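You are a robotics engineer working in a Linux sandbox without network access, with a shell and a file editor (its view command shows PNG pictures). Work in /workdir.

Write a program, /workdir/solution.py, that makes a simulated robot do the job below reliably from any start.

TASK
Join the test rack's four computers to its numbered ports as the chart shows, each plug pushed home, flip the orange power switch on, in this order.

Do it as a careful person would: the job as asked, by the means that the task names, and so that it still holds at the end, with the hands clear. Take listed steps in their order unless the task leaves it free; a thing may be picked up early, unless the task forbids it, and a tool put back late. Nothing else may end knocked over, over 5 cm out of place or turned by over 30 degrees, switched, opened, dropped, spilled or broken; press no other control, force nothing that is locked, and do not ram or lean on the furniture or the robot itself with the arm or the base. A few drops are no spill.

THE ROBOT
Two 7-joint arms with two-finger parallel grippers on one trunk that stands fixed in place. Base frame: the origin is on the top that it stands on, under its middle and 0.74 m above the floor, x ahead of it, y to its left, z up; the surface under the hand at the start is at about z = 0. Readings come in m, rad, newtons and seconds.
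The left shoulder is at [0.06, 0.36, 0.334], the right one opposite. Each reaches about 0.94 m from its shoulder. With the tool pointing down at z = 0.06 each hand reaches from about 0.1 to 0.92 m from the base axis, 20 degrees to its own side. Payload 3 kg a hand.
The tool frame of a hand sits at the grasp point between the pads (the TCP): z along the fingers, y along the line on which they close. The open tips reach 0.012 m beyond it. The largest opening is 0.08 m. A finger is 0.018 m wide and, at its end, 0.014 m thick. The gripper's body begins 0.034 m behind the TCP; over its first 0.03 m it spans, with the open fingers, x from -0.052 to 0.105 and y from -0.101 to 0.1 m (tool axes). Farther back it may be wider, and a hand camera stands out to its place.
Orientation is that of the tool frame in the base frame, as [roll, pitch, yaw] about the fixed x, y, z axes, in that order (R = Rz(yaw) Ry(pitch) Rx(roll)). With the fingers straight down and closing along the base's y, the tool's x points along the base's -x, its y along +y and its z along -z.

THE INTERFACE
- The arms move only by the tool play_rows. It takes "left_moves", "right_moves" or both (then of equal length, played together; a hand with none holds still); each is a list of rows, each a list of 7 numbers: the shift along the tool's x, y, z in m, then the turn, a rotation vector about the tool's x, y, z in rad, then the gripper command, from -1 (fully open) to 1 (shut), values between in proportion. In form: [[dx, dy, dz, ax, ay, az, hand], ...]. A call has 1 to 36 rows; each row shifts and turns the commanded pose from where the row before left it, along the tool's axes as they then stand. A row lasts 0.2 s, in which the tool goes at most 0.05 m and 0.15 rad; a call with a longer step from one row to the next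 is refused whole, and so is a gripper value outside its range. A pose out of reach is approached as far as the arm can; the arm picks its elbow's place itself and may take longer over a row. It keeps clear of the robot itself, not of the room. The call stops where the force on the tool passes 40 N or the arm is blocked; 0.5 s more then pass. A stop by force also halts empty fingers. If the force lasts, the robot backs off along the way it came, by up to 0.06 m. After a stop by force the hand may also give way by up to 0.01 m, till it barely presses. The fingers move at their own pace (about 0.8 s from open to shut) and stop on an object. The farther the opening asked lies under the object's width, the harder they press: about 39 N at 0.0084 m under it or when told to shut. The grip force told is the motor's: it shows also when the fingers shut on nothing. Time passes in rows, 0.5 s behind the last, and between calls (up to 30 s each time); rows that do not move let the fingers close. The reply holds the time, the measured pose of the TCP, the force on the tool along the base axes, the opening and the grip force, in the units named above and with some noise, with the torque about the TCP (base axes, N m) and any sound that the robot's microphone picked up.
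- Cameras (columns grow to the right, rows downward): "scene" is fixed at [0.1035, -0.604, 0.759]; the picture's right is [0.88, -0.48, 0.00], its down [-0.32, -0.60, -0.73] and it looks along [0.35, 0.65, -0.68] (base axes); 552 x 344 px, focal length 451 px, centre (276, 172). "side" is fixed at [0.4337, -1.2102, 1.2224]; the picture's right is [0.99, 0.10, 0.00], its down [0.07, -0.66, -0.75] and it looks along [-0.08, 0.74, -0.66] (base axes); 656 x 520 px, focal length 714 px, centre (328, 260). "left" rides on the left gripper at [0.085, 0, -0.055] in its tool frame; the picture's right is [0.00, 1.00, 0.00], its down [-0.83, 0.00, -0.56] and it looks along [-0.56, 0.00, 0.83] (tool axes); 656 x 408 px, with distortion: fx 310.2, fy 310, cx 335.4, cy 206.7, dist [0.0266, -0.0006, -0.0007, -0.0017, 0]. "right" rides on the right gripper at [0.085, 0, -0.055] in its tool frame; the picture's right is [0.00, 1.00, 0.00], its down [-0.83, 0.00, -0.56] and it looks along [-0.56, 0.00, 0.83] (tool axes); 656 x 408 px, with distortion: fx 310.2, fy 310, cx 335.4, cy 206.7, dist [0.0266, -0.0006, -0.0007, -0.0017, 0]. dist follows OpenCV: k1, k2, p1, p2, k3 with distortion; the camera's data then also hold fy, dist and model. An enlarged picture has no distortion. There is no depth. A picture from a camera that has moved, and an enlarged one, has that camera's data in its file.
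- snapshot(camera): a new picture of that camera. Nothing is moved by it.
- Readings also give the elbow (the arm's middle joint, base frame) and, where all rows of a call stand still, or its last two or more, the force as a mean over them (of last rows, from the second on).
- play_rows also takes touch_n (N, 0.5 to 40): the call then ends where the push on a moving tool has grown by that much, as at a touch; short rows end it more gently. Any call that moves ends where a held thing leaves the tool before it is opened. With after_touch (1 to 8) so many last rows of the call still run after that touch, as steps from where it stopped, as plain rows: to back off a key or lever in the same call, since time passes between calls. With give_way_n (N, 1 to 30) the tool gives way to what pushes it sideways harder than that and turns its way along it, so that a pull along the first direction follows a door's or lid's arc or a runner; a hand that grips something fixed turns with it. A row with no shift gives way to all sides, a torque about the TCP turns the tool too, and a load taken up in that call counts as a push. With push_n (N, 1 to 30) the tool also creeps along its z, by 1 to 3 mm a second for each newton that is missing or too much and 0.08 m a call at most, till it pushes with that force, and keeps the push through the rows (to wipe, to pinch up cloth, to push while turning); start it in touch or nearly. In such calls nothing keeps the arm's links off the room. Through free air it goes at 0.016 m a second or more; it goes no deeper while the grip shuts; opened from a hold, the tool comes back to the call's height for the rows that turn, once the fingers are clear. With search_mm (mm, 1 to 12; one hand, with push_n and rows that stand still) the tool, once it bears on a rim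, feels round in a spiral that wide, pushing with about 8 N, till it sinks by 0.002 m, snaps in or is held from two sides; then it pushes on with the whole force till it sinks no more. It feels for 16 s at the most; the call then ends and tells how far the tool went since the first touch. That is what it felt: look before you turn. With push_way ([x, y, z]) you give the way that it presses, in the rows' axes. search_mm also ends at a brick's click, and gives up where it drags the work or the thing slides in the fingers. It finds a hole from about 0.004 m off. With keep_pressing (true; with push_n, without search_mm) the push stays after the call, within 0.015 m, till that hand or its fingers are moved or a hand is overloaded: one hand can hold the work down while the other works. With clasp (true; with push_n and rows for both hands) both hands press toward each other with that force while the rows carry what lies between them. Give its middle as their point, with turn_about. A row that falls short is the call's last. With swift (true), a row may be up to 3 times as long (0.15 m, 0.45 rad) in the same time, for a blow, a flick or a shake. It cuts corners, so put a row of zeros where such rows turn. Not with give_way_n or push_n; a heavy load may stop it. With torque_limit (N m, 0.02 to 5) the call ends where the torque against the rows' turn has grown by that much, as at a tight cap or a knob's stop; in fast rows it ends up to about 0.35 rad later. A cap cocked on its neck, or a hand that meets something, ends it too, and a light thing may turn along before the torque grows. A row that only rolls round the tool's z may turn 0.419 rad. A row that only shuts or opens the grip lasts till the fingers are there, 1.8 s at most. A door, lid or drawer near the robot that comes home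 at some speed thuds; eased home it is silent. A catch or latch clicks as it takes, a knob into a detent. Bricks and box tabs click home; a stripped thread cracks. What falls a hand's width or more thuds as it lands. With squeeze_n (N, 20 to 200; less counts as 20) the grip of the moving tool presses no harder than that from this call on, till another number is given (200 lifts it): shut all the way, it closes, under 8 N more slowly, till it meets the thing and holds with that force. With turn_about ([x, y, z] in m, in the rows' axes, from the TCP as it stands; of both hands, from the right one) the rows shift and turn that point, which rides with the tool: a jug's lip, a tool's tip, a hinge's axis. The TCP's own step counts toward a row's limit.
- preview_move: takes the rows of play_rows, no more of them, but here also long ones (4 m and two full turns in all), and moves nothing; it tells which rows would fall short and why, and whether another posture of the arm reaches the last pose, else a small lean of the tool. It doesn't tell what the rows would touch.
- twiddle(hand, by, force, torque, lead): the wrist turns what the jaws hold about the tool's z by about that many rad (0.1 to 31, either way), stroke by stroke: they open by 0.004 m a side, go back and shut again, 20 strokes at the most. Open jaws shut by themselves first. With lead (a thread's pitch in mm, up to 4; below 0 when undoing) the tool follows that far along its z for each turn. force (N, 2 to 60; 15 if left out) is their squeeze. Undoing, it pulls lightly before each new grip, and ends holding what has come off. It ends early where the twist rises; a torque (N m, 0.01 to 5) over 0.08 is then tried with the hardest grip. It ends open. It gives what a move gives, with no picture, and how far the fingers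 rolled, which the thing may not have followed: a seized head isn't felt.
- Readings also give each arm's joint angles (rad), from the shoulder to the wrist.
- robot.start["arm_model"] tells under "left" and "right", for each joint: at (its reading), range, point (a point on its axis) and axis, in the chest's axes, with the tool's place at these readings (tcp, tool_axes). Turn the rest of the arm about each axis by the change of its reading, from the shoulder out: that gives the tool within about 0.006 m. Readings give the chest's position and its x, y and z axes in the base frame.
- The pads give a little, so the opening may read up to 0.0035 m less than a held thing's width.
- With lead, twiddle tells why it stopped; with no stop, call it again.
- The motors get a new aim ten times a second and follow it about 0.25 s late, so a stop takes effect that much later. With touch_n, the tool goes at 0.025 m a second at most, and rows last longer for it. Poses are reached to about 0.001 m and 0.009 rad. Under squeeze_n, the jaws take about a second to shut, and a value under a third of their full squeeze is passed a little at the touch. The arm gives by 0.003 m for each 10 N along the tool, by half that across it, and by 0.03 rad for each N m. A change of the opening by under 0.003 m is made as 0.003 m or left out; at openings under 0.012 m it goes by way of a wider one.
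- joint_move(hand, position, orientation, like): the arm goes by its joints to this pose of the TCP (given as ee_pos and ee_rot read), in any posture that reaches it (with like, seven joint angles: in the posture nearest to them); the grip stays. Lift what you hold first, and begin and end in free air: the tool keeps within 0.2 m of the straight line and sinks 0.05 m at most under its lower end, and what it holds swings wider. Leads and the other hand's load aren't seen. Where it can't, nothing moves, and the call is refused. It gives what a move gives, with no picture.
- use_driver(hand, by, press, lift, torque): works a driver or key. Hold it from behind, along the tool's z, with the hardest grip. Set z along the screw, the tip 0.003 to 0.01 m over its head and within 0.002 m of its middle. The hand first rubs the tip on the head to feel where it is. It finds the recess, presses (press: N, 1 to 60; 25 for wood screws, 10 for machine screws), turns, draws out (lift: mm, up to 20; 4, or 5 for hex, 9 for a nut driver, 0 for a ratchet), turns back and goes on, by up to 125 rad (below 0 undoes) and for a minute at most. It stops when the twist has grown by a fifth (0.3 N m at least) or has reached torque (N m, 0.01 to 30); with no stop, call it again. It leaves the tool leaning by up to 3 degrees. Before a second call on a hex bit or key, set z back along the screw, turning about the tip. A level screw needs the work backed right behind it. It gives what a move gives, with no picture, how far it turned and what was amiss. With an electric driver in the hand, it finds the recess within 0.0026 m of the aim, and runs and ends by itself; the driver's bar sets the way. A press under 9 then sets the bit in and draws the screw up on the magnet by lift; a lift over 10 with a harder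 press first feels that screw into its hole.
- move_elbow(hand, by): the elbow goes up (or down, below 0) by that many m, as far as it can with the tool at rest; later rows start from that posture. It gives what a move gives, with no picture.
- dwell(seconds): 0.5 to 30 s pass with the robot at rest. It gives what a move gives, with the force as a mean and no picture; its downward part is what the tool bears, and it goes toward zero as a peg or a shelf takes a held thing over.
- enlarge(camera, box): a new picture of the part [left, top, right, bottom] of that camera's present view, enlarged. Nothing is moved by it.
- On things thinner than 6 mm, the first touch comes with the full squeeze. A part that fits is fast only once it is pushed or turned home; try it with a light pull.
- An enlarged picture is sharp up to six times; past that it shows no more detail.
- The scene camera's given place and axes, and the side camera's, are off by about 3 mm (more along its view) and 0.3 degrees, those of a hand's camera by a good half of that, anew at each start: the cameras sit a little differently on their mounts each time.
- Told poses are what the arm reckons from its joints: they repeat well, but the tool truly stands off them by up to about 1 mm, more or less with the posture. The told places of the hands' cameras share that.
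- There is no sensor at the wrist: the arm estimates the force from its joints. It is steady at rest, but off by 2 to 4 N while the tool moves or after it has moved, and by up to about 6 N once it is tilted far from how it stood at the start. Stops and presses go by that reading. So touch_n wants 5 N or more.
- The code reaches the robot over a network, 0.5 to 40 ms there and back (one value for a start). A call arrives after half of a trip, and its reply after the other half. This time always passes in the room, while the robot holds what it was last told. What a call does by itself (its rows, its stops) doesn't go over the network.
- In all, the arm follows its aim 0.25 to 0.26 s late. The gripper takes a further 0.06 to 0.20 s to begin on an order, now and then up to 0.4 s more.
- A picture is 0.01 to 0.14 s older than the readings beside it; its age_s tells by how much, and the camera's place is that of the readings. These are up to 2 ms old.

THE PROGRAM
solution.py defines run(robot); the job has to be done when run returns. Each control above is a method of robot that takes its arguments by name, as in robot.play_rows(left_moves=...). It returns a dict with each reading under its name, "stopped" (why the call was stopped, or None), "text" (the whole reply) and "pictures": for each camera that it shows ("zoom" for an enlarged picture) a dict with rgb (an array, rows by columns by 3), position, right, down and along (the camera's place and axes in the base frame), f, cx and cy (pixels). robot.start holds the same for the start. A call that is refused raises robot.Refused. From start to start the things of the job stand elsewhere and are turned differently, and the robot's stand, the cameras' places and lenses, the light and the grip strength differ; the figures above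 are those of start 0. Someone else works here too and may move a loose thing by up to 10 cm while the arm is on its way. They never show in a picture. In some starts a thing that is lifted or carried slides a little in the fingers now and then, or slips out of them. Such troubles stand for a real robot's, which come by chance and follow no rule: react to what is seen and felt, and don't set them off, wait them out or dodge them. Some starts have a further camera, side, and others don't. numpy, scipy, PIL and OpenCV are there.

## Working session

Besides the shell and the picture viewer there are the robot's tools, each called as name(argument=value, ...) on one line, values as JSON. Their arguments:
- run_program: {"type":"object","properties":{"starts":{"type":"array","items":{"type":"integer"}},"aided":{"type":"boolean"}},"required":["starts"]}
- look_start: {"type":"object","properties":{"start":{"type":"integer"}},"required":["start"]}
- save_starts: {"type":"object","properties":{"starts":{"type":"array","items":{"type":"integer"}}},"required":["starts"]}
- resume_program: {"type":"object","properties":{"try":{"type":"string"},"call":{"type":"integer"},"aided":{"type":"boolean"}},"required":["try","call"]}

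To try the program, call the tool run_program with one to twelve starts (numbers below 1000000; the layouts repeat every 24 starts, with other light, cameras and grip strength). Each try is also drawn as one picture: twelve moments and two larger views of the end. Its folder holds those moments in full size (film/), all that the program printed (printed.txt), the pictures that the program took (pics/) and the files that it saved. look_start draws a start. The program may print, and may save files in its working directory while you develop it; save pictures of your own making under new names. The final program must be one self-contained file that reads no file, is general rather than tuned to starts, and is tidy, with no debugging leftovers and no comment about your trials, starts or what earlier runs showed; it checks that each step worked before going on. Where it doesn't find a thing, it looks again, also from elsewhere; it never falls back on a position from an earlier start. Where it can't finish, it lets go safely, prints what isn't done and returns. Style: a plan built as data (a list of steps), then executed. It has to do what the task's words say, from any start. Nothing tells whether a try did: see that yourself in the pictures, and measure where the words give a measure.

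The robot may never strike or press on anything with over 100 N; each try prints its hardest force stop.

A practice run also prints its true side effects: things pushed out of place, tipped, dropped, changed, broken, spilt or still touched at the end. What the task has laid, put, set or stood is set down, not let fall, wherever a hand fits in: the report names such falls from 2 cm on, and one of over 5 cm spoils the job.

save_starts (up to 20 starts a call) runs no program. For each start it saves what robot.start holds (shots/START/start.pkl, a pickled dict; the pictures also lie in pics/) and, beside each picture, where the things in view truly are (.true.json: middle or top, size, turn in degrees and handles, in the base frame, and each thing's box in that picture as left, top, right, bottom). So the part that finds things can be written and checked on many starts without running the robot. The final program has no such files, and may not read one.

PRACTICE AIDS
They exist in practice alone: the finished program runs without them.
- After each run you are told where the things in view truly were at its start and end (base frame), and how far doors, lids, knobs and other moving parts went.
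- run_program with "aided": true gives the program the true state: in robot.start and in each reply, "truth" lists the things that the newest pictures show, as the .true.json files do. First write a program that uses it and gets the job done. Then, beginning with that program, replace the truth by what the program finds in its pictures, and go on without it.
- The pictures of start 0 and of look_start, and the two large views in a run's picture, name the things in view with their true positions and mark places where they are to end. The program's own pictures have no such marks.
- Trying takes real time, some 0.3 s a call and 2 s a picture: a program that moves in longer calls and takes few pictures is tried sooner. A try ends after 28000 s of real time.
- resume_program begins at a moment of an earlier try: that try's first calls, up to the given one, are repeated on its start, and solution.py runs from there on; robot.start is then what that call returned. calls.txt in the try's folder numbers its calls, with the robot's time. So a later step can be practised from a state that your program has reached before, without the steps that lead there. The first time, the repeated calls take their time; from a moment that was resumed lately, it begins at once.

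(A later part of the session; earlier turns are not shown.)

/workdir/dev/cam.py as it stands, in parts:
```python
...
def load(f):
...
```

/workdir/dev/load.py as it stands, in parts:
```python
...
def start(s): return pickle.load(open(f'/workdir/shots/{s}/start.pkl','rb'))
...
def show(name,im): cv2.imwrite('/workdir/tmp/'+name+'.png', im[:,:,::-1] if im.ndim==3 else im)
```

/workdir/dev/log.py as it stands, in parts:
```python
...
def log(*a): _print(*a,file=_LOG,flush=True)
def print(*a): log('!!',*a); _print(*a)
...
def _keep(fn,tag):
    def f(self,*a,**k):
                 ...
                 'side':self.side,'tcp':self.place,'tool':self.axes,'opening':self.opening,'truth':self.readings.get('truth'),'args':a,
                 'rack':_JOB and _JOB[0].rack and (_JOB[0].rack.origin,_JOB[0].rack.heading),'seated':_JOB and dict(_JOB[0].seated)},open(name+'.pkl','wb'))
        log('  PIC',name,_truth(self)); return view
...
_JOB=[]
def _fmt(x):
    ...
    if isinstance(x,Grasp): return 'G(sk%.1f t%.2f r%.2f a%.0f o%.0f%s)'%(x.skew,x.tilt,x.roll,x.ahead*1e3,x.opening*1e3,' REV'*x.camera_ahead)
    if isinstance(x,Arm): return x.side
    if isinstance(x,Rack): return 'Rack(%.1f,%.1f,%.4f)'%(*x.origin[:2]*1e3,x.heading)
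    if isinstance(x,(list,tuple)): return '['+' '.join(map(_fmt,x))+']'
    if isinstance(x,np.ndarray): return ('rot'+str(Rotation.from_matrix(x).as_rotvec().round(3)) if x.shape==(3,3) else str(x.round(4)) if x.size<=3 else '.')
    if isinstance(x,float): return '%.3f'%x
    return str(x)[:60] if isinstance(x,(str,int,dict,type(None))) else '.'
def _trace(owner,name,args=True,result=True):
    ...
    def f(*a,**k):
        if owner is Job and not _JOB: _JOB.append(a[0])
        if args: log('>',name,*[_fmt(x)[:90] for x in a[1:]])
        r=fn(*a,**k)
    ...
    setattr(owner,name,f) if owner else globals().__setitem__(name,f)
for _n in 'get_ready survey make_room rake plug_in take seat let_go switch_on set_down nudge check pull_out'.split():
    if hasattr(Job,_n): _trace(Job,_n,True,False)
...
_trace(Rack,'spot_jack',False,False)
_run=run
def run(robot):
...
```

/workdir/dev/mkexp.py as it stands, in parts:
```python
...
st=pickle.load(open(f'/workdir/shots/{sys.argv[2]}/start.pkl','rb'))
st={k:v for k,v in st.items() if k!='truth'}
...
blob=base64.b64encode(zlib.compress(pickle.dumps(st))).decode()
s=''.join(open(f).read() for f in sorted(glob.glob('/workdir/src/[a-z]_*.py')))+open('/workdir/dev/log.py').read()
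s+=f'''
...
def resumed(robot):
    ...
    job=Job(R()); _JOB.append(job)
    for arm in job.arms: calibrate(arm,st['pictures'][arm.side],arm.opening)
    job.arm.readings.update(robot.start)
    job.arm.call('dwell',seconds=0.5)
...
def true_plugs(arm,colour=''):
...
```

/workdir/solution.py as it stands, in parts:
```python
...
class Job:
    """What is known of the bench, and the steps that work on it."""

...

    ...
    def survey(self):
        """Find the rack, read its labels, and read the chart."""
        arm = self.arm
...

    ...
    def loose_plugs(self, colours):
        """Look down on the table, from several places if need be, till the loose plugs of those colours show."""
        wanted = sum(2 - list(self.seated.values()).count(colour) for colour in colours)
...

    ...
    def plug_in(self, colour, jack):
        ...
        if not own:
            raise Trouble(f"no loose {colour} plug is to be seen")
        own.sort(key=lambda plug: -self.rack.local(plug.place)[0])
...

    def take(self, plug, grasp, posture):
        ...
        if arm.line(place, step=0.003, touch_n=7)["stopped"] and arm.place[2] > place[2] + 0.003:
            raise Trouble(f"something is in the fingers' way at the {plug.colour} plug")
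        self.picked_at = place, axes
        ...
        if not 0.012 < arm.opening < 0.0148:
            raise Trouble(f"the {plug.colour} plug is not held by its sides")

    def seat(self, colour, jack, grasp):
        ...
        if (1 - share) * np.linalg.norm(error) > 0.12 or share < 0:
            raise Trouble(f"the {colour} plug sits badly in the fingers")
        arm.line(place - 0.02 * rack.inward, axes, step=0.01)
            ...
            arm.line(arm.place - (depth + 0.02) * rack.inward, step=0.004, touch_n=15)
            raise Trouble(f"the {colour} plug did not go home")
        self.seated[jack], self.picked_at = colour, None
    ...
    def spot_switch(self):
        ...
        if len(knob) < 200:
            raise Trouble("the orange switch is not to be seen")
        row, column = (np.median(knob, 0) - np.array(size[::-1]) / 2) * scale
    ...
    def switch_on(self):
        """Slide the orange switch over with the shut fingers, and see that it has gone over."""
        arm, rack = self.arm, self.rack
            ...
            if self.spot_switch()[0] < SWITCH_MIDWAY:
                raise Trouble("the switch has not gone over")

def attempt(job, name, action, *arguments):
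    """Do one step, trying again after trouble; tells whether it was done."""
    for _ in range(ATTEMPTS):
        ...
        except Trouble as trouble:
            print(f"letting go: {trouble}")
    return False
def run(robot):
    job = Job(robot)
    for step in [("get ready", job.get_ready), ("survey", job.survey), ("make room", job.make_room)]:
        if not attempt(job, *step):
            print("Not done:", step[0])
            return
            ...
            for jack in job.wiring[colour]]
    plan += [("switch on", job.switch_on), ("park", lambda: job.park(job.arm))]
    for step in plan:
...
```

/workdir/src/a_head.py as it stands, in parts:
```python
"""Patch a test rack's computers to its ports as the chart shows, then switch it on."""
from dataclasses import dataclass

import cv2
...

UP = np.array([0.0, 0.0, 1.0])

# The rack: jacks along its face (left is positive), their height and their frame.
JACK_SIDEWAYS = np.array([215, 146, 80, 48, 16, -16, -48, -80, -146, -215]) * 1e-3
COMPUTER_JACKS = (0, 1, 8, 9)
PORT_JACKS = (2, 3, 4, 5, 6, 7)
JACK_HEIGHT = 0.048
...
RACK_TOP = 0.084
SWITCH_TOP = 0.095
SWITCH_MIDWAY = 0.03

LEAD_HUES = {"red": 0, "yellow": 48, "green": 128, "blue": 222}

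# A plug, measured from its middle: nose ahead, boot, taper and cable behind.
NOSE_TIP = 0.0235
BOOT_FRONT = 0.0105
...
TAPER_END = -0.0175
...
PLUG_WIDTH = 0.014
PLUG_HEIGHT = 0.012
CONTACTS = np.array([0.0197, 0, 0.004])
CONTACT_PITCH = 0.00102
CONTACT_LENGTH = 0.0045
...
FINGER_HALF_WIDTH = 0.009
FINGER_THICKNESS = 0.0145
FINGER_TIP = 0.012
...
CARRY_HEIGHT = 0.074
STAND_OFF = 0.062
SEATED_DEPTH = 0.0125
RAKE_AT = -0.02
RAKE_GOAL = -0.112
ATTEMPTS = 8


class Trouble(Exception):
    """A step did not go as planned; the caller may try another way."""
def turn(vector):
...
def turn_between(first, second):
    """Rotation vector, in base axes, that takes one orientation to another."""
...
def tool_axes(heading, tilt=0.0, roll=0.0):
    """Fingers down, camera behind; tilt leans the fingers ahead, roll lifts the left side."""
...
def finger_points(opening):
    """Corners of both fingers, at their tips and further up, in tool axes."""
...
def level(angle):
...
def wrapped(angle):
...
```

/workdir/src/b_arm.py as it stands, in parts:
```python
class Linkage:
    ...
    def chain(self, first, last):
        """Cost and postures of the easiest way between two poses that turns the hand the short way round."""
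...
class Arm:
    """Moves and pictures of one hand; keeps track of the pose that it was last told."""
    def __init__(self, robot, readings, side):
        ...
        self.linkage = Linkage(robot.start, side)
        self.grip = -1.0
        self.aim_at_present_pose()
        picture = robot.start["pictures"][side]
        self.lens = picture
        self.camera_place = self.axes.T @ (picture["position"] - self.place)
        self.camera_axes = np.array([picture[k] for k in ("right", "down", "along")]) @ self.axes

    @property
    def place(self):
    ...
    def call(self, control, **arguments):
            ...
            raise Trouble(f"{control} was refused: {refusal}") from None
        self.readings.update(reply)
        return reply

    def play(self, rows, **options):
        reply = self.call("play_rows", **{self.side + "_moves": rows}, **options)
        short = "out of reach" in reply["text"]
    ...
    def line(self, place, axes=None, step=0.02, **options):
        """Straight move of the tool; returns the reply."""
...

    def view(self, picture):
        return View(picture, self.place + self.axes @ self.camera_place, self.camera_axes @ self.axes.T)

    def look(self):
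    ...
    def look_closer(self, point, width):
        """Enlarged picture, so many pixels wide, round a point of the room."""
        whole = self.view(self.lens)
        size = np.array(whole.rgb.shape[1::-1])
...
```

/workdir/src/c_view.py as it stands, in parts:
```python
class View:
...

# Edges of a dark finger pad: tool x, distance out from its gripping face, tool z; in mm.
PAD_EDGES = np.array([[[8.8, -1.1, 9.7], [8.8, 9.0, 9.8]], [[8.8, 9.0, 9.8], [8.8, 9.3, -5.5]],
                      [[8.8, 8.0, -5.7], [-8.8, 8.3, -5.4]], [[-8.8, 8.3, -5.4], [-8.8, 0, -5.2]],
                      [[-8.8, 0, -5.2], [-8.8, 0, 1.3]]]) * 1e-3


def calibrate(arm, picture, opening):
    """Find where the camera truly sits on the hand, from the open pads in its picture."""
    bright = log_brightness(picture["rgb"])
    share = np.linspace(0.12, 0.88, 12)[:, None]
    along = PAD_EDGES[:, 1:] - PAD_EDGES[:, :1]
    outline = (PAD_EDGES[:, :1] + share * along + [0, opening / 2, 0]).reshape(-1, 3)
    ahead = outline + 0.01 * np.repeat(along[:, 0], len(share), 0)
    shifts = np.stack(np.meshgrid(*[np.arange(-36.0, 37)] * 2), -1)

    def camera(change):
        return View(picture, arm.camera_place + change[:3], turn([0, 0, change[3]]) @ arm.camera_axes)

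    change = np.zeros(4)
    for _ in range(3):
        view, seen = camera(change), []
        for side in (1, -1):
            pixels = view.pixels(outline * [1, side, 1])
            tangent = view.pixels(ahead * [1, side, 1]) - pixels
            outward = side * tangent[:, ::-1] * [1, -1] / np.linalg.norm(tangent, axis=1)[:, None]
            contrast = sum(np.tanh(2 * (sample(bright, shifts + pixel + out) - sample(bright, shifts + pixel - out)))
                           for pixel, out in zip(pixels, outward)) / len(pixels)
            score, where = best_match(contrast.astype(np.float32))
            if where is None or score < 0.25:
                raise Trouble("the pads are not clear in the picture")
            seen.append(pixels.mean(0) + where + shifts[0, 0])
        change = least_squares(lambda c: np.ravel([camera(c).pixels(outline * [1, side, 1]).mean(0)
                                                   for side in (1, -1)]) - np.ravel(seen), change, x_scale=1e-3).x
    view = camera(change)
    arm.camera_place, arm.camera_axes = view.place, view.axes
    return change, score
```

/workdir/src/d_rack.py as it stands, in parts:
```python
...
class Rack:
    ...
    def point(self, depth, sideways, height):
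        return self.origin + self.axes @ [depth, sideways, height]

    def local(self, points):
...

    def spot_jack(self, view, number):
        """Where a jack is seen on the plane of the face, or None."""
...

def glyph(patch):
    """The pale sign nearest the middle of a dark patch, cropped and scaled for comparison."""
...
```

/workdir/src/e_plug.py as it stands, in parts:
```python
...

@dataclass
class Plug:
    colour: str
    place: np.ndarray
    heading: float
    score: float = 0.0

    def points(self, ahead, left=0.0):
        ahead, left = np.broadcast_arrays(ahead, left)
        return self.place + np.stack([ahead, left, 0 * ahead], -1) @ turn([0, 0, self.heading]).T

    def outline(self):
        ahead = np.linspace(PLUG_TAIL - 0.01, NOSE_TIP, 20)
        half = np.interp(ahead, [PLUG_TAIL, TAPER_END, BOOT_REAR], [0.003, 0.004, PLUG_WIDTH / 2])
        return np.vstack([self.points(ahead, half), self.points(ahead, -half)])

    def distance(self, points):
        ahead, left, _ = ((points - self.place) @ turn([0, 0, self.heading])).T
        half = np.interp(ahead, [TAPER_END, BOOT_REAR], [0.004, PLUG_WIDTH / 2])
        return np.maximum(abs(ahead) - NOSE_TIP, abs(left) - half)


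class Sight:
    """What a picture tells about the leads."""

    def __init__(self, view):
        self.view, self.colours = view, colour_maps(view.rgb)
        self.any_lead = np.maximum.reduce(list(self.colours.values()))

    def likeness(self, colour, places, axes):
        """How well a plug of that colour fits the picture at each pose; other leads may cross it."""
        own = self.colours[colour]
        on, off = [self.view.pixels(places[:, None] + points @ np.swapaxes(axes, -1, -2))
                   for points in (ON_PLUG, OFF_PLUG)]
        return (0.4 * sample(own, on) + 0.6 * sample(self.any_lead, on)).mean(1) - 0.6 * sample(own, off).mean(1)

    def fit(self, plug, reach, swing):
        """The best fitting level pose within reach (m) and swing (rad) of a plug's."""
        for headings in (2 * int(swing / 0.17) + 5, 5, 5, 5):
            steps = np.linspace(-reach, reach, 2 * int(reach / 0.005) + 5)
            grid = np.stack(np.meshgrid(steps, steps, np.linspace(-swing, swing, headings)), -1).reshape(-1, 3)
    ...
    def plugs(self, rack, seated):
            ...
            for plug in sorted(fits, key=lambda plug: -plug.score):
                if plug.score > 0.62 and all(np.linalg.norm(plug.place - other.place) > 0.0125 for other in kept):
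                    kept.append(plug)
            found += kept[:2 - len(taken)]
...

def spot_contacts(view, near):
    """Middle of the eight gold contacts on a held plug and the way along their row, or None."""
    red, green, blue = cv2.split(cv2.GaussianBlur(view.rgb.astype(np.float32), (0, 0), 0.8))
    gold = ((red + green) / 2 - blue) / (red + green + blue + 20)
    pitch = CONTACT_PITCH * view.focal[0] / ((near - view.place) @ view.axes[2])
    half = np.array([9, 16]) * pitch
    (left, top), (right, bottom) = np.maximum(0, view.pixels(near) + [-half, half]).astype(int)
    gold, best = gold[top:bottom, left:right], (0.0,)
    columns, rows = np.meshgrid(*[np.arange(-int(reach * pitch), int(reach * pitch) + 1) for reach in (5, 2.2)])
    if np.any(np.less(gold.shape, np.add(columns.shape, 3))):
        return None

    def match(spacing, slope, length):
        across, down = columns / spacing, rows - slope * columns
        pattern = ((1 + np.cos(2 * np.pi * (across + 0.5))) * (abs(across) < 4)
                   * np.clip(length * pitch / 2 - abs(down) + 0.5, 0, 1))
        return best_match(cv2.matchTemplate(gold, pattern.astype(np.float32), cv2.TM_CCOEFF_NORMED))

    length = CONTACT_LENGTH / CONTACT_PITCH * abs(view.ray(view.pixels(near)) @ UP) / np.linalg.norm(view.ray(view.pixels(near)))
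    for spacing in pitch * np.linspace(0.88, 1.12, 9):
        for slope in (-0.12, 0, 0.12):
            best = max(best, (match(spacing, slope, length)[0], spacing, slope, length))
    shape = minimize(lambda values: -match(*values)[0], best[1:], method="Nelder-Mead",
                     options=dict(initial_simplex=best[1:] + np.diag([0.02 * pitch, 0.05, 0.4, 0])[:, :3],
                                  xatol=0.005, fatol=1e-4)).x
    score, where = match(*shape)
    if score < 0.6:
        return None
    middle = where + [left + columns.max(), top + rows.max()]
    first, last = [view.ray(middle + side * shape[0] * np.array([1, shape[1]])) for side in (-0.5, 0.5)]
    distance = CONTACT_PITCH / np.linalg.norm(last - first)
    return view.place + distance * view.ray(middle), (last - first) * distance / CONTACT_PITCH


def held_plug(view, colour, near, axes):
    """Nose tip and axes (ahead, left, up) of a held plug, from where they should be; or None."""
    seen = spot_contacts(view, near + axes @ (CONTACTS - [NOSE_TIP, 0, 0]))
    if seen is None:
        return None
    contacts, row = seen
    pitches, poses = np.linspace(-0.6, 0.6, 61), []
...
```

View /workdir/tmp/m.png

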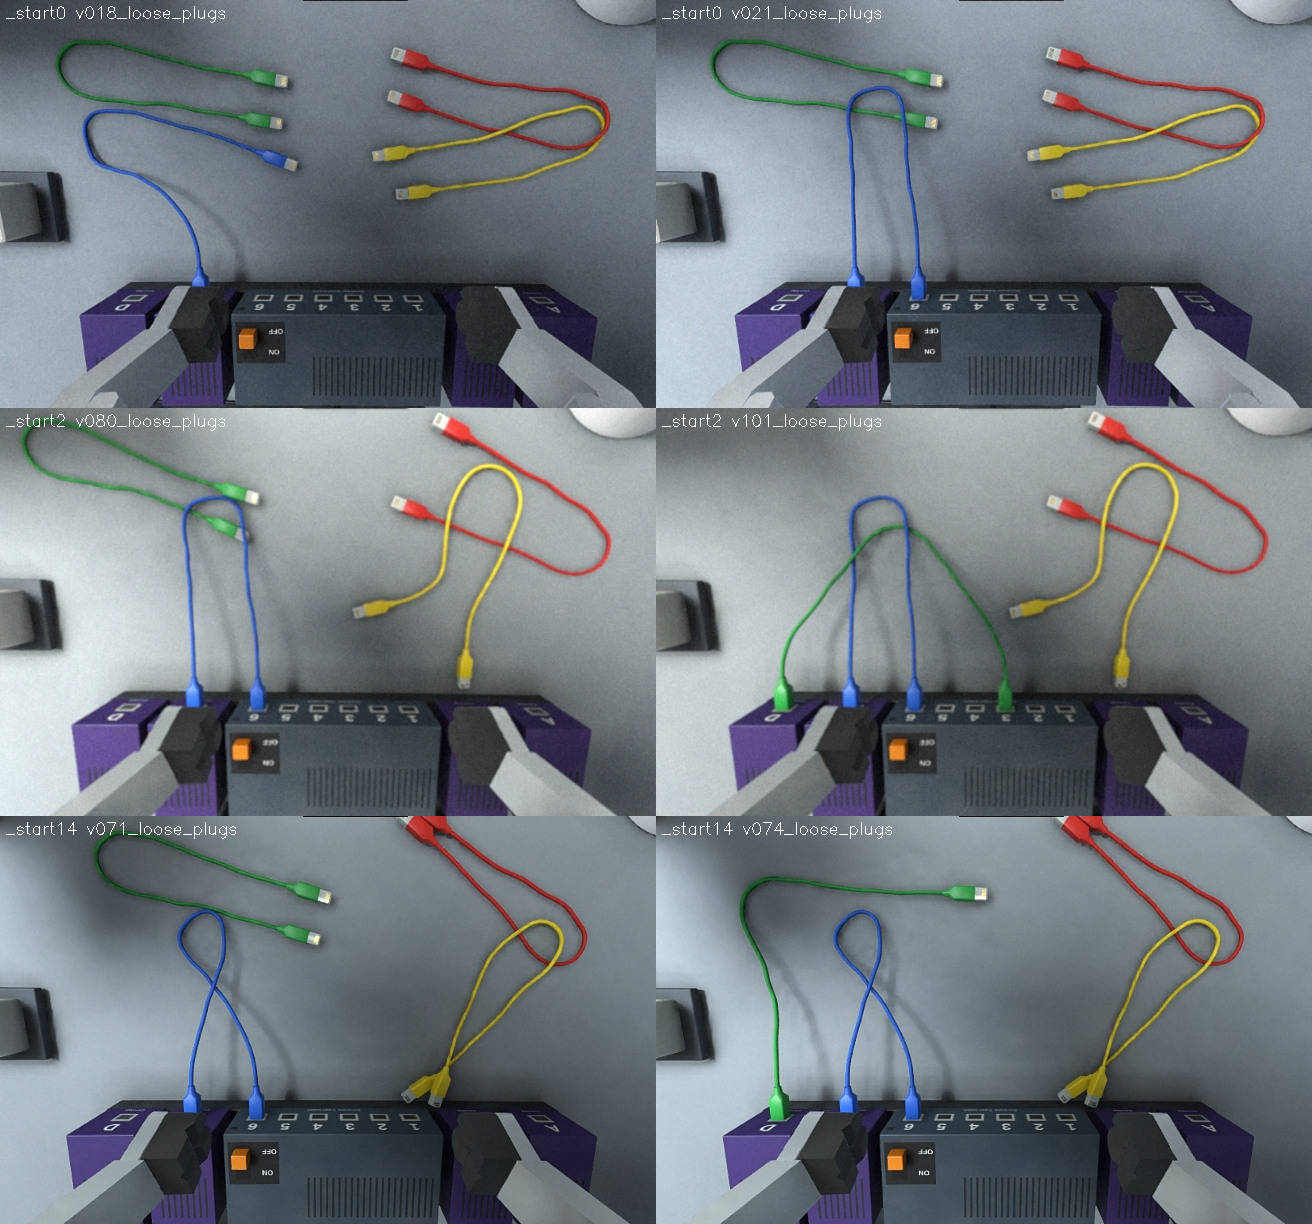

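```bash
cd /workdir; sed -n 10,18p runs/014_start14/calls.txt; cat > dev/e13.py <<'E'
def pin_pose(point,heading,tilt):
    axes=tool_axes(heading,tilt)
    return point-axes@[FINGER_HALF_WIDTH*(tilt>0),0,FINGER_TIP],axes
def run(robot):
    job=resumed(robot); arm=job.arm; job.rack=rack=Rack(np.array([0.415,0.0155,0]),0.0)
    def plugs():
        arm.look(); return [Plug(t['name'].split()[0],np.array(t['centre']),wrapped(np.radians(t['yaw']+90))) for t in true_plugs(arm)]
    def over():
        arm.travel(rack.point(-0.1,0,0.27),tool_axes(0,-0.42),job.room); return plugs()
    def drag(colour,k,shift,heading=0.0,tilts=(0,0.15,0.3,0.4,0.5),press=0.003):
        P=sorted([p for p in over() if p.colour==colour],key=lambda p:-p.place[0])[k]
        log('=== drag',_fmt(P),shift)
        for tilt in tilts:
            point=P.points(-0.001)*[1,1,0]+0.012*UP+(0.004*rack.inward if tilt else 0)
            first=pin_pose(point,heading,tilt)
            if job.room.clearance(first[0]-0.004*UP,first[1],0)>0.001: break
        log('   tilt',tilt,job.room.clearance(first[0]-0.004*UP,first[1],0))
        last=pin_pose(point+shift,heading,min(tilt,0.15))
        arm.set_opening(0)
        arm.travel(first[0]+0.05*UP-0.02*rack.inward,first[1],job.room)
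        arm.line(first[0]+0.008*UP,step=0.012)
        arm.line(first[0]-0.006*UP,step=0.002,touch_n=7)
        dz=(arm.place[2]-first[0][2]-press)*UP; log('   dz',dz[2])
        arm.line(first[0]+dz)
        arm.line(last[0]+dz,last[1],step=0.005,touch_n=25)
        arm.line(arm.aim+0.012*UP,step=0.006); arm.line(arm.aim+0.04*UP)
    drag('red',1,np.array([0,-0.04,0]),heading=1.4)
    drag('red',0,np.array([-0.012,-0.05,0]),heading=1.4)
    drag('yellow',1,np.array([-0.085,0,0]))
    drag('yellow',0,np.array([-0.09,0,0]))
    drag('blue',1,np.array([-0.045,0,0]),press=0.002)
    drag('blue',0,np.array([-0.05,0,0]),tilts=(0.3,),press=0.002)
    over()
E
python dev/mkexp.py dev/e13.py 14
```

```text
10 9.8 s enlarge
11 11.5 s joint_move
12 11.6 s snapshot
13 13.5 s joint_move
14 15.4 s joint_move
15 15.4 s snapshot
16 17.5 s play_rows
17 19.3 s joint_move
18 20.6 s play_rows
```

resume_program(try="014_start14", call=12, aided=true)

```text
start 14: the program ran to its end; ended at 91 s after 59 calls; force stops 3, the hardest at 40 N; side effects: none; picture: runs/016_start14/film.png
truly, at the start (base frame, m): red patch lead middle [0.235, 0.212, 0.003]; red plug middle [0.198, 0.09, 0.006], turned 173.0 degrees; red plug middle [0.241, 0.084, 0.006], turned 173.0 degrees; yellow patch lead middle [0.371, 0.265, 0.003]; yellow plug middle [0.347, 0.139, 0.006], turned 179.0 degrees; yellow plug middle [0.391, 0.138, 0.006], turned 179.0 degrees; green patch lead middle [0.171, -0.139, 0.003]; green plug middle [0.183, -0.012, 0.006], turned -15.0 degrees; green plug middle [0.225, -0.024, 0.006], turned -16.0 degrees; blue patch lead middle [0.329, -0.135, 0.003]; blue plug middle [0.31, -0.008, 0.006], turned -1.0 degrees; blue plug middle [0.354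, -0.01, 0.006], turned -2.0 degrees; orange power switch middle [0.436, -0.071, 0.089], slid to 0.0 (shut 0.0, open 0.016); patch chart middle [0.627, -0.085, 0.187], turned -97.0 degrees
truly, at the end (base frame, m): red patch lead middle [0.235, 0.196, 0.003]; red plug middle [0.198, 0.08, 0.006], turned 174.0 degrees; red plug middle [0.236, 0.063, 0.006], turned 173.0 degrees; yellow patch lead middle [0.355, 0.264, 0.003]; yellow plug middle [0.295, 0.147, 0.006], turned 158.0 degrees; yellow plug middle [0.347, 0.138, 0.006], turned 166.0 degrees; green patch lead middle [0.171, -0.139, 0.003]; green plug middle [0.183, -0.012, 0.006], turned -15.0 degrees; green plug middle [0.225, -0.024, 0.006], turned -16.0 degrees; blue patch lead middle [0.321, -0.134, 0.003]; blue plug middle [0.298, -0.009, 0.006], turned 5.0 degrees; blue plug middle [0.314, -0.009, 0.006], turned 11.0 degrees; orange power switch middle [0.436, -0.071, 0.089], slid to 0.0 (shut 0.0, open 0.016); patch chart middle [0.627, -0.085, 0.187], turned -97.0 degrees
truly, parts that move: orange power switch slides from 0 (shut) to 16 (open) mm: 0 at the start, 0 to 0 on the way, 0 at the end
```

```bash
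cd /workdir; sed 's/,6|/|/g; s/,90)/)/g' runs/016_start14/log.txt | cut -c1-170 | grep -v "joint"; cat runs/016_start14/printed.txt | tail -5
```

```text
< calibrate [. 0.863]
< calibrate [. 0.837]
  13 r dwell 360.2 -25.3 449.8 F -2 0 -2 w79.9  
  PIC v000_plugs b(354,-10|88) b(310,-8|89) g(225,-24|74) g(183,-12|75) r(241,84|-97) r(198,90|-97) y(391,138|-91) y(347,139|-91)
=== drag r(198,90|-97|0.00) [ 0.   -0.04  0.  ]
   tilt 0 0.04300000000000001
  18 r play_ 315.1 16.2 269.9 F 1 2 1 w0.0  
  22 r play_ 198.1 90.6 31.6 F -2 2 -2 w0.0  
  23 r play_ 197.7 90.8 24.3 F -1 -0 0 w0.0  TOUCH
   dz -0.002700000000000002
  24 r play_ 197.8 90.9 24.2 F -4 -2 8 w0.0  
  26 r play_ 198.4 69.1 24.3 F -1 -0 0 w0.0  STOP stopped in row 6 (right hand): the force on the tool passed its limit at 40 N (the readings are from after the
  27 r play_ 198.8 70.0 36.5 F -0 0 -1 w0.0  
  28 r play_ 198.7 70.2 76.1 F -2 0 -2 w0.0  
  PIC v001_plugs b(354,-10|88) b(310,-8|89) g(225,-24|74) g(183,-12|75) r(241,84|-97) r(198,81|-98) y(391,138|-91) y(347,139|-91)
=== drag r(241,84|-97|0.00) [-0.012 -0.05   0.   ]
   tilt 0 0.04300000000000001
  33 r play_ 241.0 84.2 32.2 F -3 3 0 w0.0  
  35 r play_ 241.3 85.0 24.2 F -1 1 0 w0.0  TOUCH
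   dz -0.0028000000000000013
  36 r play_ 241.3 85.0 24.1 F -0 -3 8 w0.0  
  39 r play_ 228.8 34.2 21.0 F -1 1 -2 w0.0  
  40 r play_ 229.0 34.0 33.0 F -1 2 -2 w0.0  
  40 r play_ 228.7 34.6 73.5 F -1 -0 -2 w0.0  
  PIC v002_plugs b(354,-10|88) b(310,-8|89) g(225,-24|74) g(183,-12|75) r(236,63|-97) r(198,80|-96) y(391,138|-91) y(347,139|-91)
=== drag y(347,139|-91|0.00) [-0.085  0.     0.   ]
   tilt 0 0.015982547593562713
  46 r play_ 346.8 139.6 32.0 F -2 2 -0 w0.0  
  48 r play_ 347.3 140.7 24.2 F -1 2 -1 w0.0  TOUCH
   dz -0.0028000000000000013
  48 r play_ 347.2 140.5 24.2 F -2 2 4 w0.0  
  50 r play_ 331.5 139.8 24.4 F -0 0 -1 w0.0  STOP stopped in row 5 (right hand): the force on the tool passed its limit at 40 N (the readings are from after the
  51 r play_ 331.5 139.5 36.4 F -1 1 -1 w0.0  
  52 r play_ 331.5 139.7 76.1 F -1 1 -2 w0.0  
  PIC v003_plugs b(354,-10|88) b(310,-8|89) g(225,-24|74) g(183,-12|75) r(236,63|-97) r(198,80|-96) y(391,138|-91) y(339,140|-94)
=== drag y(391,138|-91|0.00) [-0.09  0.    0.  ]
   tilt 0.5 0.0011860614795359296
  57 r play_ 397.6 138.5 34.3 F 0 2 -1 w0.0  
  58 r play_ 397.5 139.1 26.9 F -0 2 -1 w0.0  TOUCH
   dz -0.0029458205901222974
  59 r play_ 397.5 139.1 26.8 F 0 -1 6 w0.0  
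  63 r play_ 312.0 138.9 21.7 F -0 -1 -2 w0.0  
  64 r play_ 311.7 138.7 34.2 F -1 1 -2 w0.0  
  65 r play_ 311.3 138.9 74.3 F -3 2 -3 w0.0  
  PIC v004_plugs b(354,-10|88) b(310,-8|89) g(225,-24|74) g(183,-12|75) r(236,63|-97) r(198,80|-96) y(347,138|-104) y(295,147|-112)
=== drag b(310,-8|89|0.00) [-0.045  0.     0.   ]
   tilt 0 0.04300000000000001
  71 r play_ 310.2 -9.1 31.7 F -1 2 1 w0.0  
  72 r play_ 310.4 -8.8 24.1 F 0 2 0 w0.0  TOUCH
   dz -0.0019000000000000006
  73 r play_ 310.2 -8.8 24.0 F 2 2 4 w0.0  
  74 r play_ 297.5 -9.7 24.1 F -2 -1 -1 w0.0  STOP stopped in row 4 (right hand): the force on the tool passed its limit at 40 N (the readings are from after the
  75 r play_ 297.4 -9.7 36.5 F -1 0 -3 w0.0  
  76 r play_ 297.2 -9.7 76.4 F -2 1 -3 w0.0  
  PIC v005_plugs b(354,-10|88) b(303,-8|90) g(225,-24|74) g(183,-12|75) r(236,63|-97) r(198,80|-96) y(347,138|-104) y(295,147|-112)
=== drag b(354,-10|88|0.00) [-0.05  0.    0.  ]
   tilt 0.3 0.016195065853059576
  82 r play_ 363.6 -11.3 34.1 F -2 1 -1 w0.0  
  84 r play_ 362.6 -10.4 26.4 F 0 1 -1 w0.0  TOUCH
   dz -0.00172371972945933
  84 r play_ 363.3 -10.7 26.2 F -1 1 3 w0.0  
  87 r play_ 316.2 -12.0 25.8 F 1 1 4 w0.0  
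  88 r play_ 315.6 -11.7 35.1 F -0 2 -4 w0.0  
  89 r play_ 315.5 -11.6 75.4 F 1 0 -1 w0.0  
  PIC v006_plugs b(314,-9|101) b(298,-9|95) g(225,-24|74) g(183,-12|75) r(236,63|-97) r(198,80|-96) y(347,138|-104) y(295,147|-112)
```

```bash
cd /workdir; cp -r src tmp/src_old; python - <<'E'
import re
def sub(f,a,b,n=1):
    s=open(f).read(); assert s.count(a)>=1,(f,a); open(f,'w').write(s.replace(a,b) if n==0 else s.replace(a,b,n))
H='src/a_head.py'
sub(H,'from dataclasses import dataclass\n','from dataclasses import dataclass, replace\nfrom itertools import product\n')
sub(H,'''SEATED_DEPTH = 0.0125
RAKE_AT = -0.02
RAKE_GOAL = -0.112
ATTEMPTS = 8
''','''SEATED_DEPTH = 0.0125
WORK_DEPTHS = (-0.255, -0.116)
HOOK_HEIGHT = 0.007
PLUG_GAP = 0.004
ATTEMPTS = 4
''')
sub(H,'''LEAD_HUES = {"red": 0, "yellow": 48, "green": 128, "blue": 222}
''','''# The leads: their colours, how far apart their ends may be, how far a plugged-in one stands out.
LEAD_HUES = {"red": 0, "yellow": 48, "green": 128, "blue": 222}
LEAD_SPAN = 0.33
LOOP_REACH = 0.235
''')
sub(H,'UP = np.array([0.0, 0.0, 1.0])\n','UP = np.array([0.0, 0.0, 1.0])\nNOWHERE = np.full((1, 3), 10.0)\n')
B='src/b_arm.py'
sub(B,'''        picture = robot.start["pictures"][side]
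        self.lens = picture
        self.camera_place = self.axes.T @ (picture["position"] - self.place)
        self.camera_axes = np.array([picture[k] for k in ("right", "down", "along")]) @ self.axes
''','''        self.camera = Camera(robot.start["pictures"][side], self.place, self.axes, self.opening)
''')
sub(B,'        self.grip = -1.0\n','        self.grip, self.latched = -1.0, False\n')
sub(B,'''        self.readings.update(reply)
        return reply
''','''        self.readings.update(reply)
        for sound in re.findall(r"\\b(snap|pop)\\b", reply["text"]):
            self.latched = sound == "snap"
        return reply
''')
sub(H,'from dataclasses','import re\nfrom dataclasses')
sub(B,'''    def view(self, picture):
        return View(picture, self.place + self.axes @ self.camera_place, self.camera_axes @ self.axes.T)
''','''    def view(self, picture=None):
        return self.camera.view(self.place, self.axes, picture)
''')
sub(B,'whole = self.view(self.lens)','whole = self.view()')
C='src/c_view.py'
s=open(C).read(); s=s[:s.index('# Edges of a dark finger pad')]
s+='''# Edges of a dark finger pad: tool x, distance out from its gripping face, tool z; in mm.
PAD_EDGES = np.array([[[8.8, -1.1, 9.7], [8.8, 9.0, 9.8]], [[8.8, 9.0, 9.8], [8.8, 9.3, -5.5]],
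                      [[8.8, 8.0, -5.7], [-8.8, 8.3, -5.4]], [[-8.8, 8.3, -5.4], [-8.8, 0, -5.2]],
                      [[-8.8, 0, -5.2], [-8.8, 0, 1.3]]]) * 1e-3


class Camera:
    """A hand's camera. Its told place on the hand is corrected by what it sees of known things."""

    def __init__(self, picture, place, axes, opening):
        self.picture, self.change, self.pads = picture, np.zeros(6), None
        self.told_place = axes.T @ (picture["position"] - place)
        self.told_axes = np.array([picture[key] for key in ("right", "down", "along")]) @ axes
        self.opening = opening
        for _ in range(3):
            self.pads = self.spot_pads()
            self.adjust()

    def view(self, place, axes, picture=None):
        """The view from a pose of the tool."""
        return View(picture or self.picture, place + axes @ (self.told_place + self.change[:3]),
                    turn(self.change[3:]) @ self.told_axes @ axes.T)

    def pad_outlines(self, onward=0.0):
        """Pixels along the edges of both pads."""
        share = onward + np.linspace(0.12, 0.88, 12)[:, None]
        outline = (PAD_EDGES[:, :1] + share * np.diff(PAD_EDGES, axis=1) + [0, self.opening / 2, 0]).reshape(-1, 3)
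        return self.view(np.zeros(3), np.eye(3)).pixels([outline, outline * [1, -1, 1]])

    def spot_pads(self):
        """Pixels of the middles of both pads' outlines in the first picture, or None."""
        bright, seen = log_brightness(self.picture["rgb"]), []
        shifts = np.stack(np.meshgrid(*[np.arange(-36.0, 37)] * 2), -1)
        for side, pixels, onward in zip((1, -1), self.pad_outlines(), self.pad_outlines(0.01)):
            outward = side * (onward - pixels)[:, ::-1] * [1, -1] / np.linalg.norm(onward - pixels, axis=1)[:, None]
            contrast = sum(np.tanh(2 * (sample(bright, shifts + pixel + out) - sample(bright, shifts + pixel - out)))
                           for pixel, out in zip(pixels, outward)) / len(pixels)
            score, where = best_match(contrast.astype(np.float32))
            if where is None or score < 0.25:
                return None
            seen.append(pixels.mean(0) + where + shifts[0, 0])
        return np.array(seen)

    def adjust(self, misses=lambda unknowns: [], guess=()):
        """Fit the camera's place, with further unknowns, to the pads and to further misses in pixels."""
        def all_misses(values):
            self.change = values[:6]
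            pads = [] if self.pads is None else self.pad_outlines().mean(1) - self.pads
            return np.r_[self.change / np.repeat([0.003, 0.006], 3), np.ravel(pads), np.ravel(misses(values[6:]))]

        values = least_squares(all_misses, np.r_[self.change, guess], loss="soft_l1", x_scale=1e-3).x
        self.change = values[:6]
        return values[6:]
'''
open(C,'w').write(s)
D='src/d_rack.py'
sub(D,'''        return self.origin + self.axes @ [depth, sideways, height]
''','''        return self.origin + np.stack(np.broadcast_arrays(depth, sideways, height), -1) @ self.axes.T
''')
s=open(D).read()
a=s.index('    def spot_jack('); b=s.index('def glyph(')
s=s[:a]+'''    def spot_jacks(self, view):
        """The pixel of each jack that shows near its expected place."""
        pale, pattern = paleness(view.rgb), frame_pattern(np.zeros(1), 2.5e-4)
        matches = {number: self.match(view, pale, self.jack(number), pattern, 2.5e-4, (0.008, 0.008))
                   for number in range(len(JACK_SIDEWAYS)) if view.shows(self.jack(number), 20)}
        return {number: view.pixels(place) for number, (score, place) in matches.items() if score > 0.55}

    def loop_area(self, jacks):
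        """Points of the table over which a lead hangs once it joins these two jacks."""
        middle, half = JACK_SIDEWAYS[list(jacks)].mean(), np.ptp(JACK_SIDEWAYS[list(jacks)]) / 2 + 0.02
        angle, share = np.reshape(np.meshgrid(np.linspace(0, np.pi, 41), np.linspace(0, 1, 9)), (2, -1))
        return self.point(-LOOP_REACH * np.sin(angle), middle + share * half * np.cos(angle), 0)


def find_rack(view):
    """Search the picture for the row of ten jacks."""
    pale, pattern, found = paleness(view.rgb), frame_pattern(JACK_SIDEWAYS, 0.0015), []
    for heading, distance in product(np.linspace(-0.15, 0.15, 11), np.arange(0.1, 0.36, 0.004)):
        rack = Rack(view.place * [1, 1, 0] + distance * level(heading), heading)
        score, middle = rack.match(view, pale, rack.point(0, 0, JACK_HEIGHT), pattern, 0.0015, (0.2, 0.004))
        found.append((score, Rack(middle * [1, 1, 0], heading)))
    score, rack = max(found, key=lambda item: item[0])
    return rack if score > 0.4 and len(rack.spot_jacks(view)) >= 6 else None


def fit_rack(rack, camera, shots):
    """Fit the rack's place and the camera's to the jacks seen from several poses of the tool."""
    def placed(unknowns):
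        return Rack(np.r_[unknowns[:2], 0], unknowns[2])

    def misses(unknowns):
        return [camera.view(*pose).pixels(placed(unknowns).jack(number)) - pixel
                for pose, seen in shots for number, pixel in seen.items()]

    return placed(camera.adjust(misses, [*rack.origin[:2], rack.heading]))


'''+s[b:]
open(D,'w').write(s)
P='src/e_plug.py'
sub(P,'''@dataclass
class Plug:''','''@dataclass(eq=False)
class Plug:''')
sub(P,'''    def distance(self, points):''','''    def finger_room(self, ahead=-0.003, opening=0.025, skew=0.0):
        """Points of the table under fingers that stand open round the plug."""
        along, out = np.reshape(np.meshgrid(np.linspace(-1, 1, 5) * FINGER_HALF_WIDTH,
                                            opening / 2 + np.linspace(0, FINGER_THICKNESS, 4)), (2, -1))
        hand = replace(self, place=self.points(ahead), heading=self.heading + skew)
        return np.vstack([hand.points(along, out), hand.points(along, -out)])

    def shifted(self, shift):
        return replace(self, place=self.place + shift)

    def touches(self, points):
        return self.distance(points).min() < PLUG_GAP

    def crowds(self, other):
        """Whether either plug lies where the other one, or the fingers round it, have to be."""
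        return any(first.touches(np.vstack([second.outline(), second.finger_room()]))
                   for first, second in ((self, other), (other, self)))

    def distance(self, points):''')
sub(P,'''                if plug.score > 0.62 and all(np.linalg.norm(plug.place - other.place) > 0.0125 for other in kept):
''','''                spine = plug.points(np.linspace(TAPER_END, BOOT_FRONT, 10))
                if plug.score > 0.62 and all(np.mean(other.distance(spine) < 0) < 0.25 for other in kept):
''')
s=open(P).read()
s=s[:s.index('def spot_contacts(')]+'''def spot_contacts(view, near):
    """Middle of the eight gold contacts on a held plug and the way along their row, or None."""
    red, green, blue = cv2.split(cv2.GaussianBlur(view.rgb.astype(np.float32), (0, 0), 0.8))
    gold = ((red + green) / 2 - blue) / (red + green + blue + 20)
    pitch = CONTACT_PITCH * view.focal[0] / ((near - view.place) @ view.axes[2])
    half = np.array([9, 16]) * pitch
    (left, top), (right, bottom) = np.maximum(0, view.pixels(near) + [-half, half]).astype(int)
    gold = gold[top:bottom, left:right]
    columns, rows = np.meshgrid(*[np.arange(-int(reach * pitch), int(reach * pitch) + 1) for reach in (5, 2.2)])
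    if np.any(np.less(gold.shape, np.add(columns.shape, 3))):
        return None

    def match(spacing, slope, length):
        across, down = columns / spacing, rows - slope * columns
        pattern = ((1 + np.cos(2 * np.pi * (across + 0.5))) * (abs(across) < 4)
                   * np.clip(length * pitch / 2 - abs(down) + 0.5, 0, 1))
        return best_match(cv2.matchTemplate(gold, pattern.astype(np.float32), cv2.TM_CCOEFF_NORMED))

    length = CONTACT_LENGTH / CONTACT_PITCH * (view.place - near)[2] / np.linalg.norm(view.place - near)
    shape = max(product(pitch * np.linspace(0.88, 1.12, 9), (-0.12, 0, 0.12), [length]),
                key=lambda values: match(*values)[0])
    simplex = shape + np.diag([0.02 * pitch, 0.05, 0.4, 0])[:, :3]
    shape = minimize(lambda values: -match(*values)[0], shape, method="Nelder-Mead",
                     options=dict(initial_simplex=simplex, xatol=0.005, fatol=1e-4)).x
    score, where = match(*shape)
    if score < 0.6 or where is None:
        return None
    middle = where + [left + columns.max(), top + rows.max()]
    first, last = [view.ray(middle + side * shape[0] * np.array([1, shape[1]])) for side in (-0.5, 0.5)]
    distance = CONTACT_PITCH / np.linalg.norm(last - first)
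    return view.place + distance * view.ray(middle), (last - first) * distance / CONTACT_PITCH


def held_plug(view, colour, middle, axes):
    """Middle and axes (ahead, left, up) of a held plug, from what they are if it has not slipped; or None."""
    expected, sight = middle + axes @ CONTACTS, Sight(view)
    seen = spot_contacts(view, expected)
    if seen is None:
        return (middle, axes) if sight.likeness(colour, middle[None], axes[None])[0] > 0.85 else None
    contacts, row = seen
    pitches, poses = np.linspace(-0.6, 0.6, 61), []
    for pitch in pitches:
        ahead = axes @ turn([0, pitch, 0])[:, 0]
        left = view.on_plane(contacts + 0.003 * row - view.place, contacts, ahead) - contacts
        left *= np.sign(left @ axes[:, 1]) / np.linalg.norm(left)
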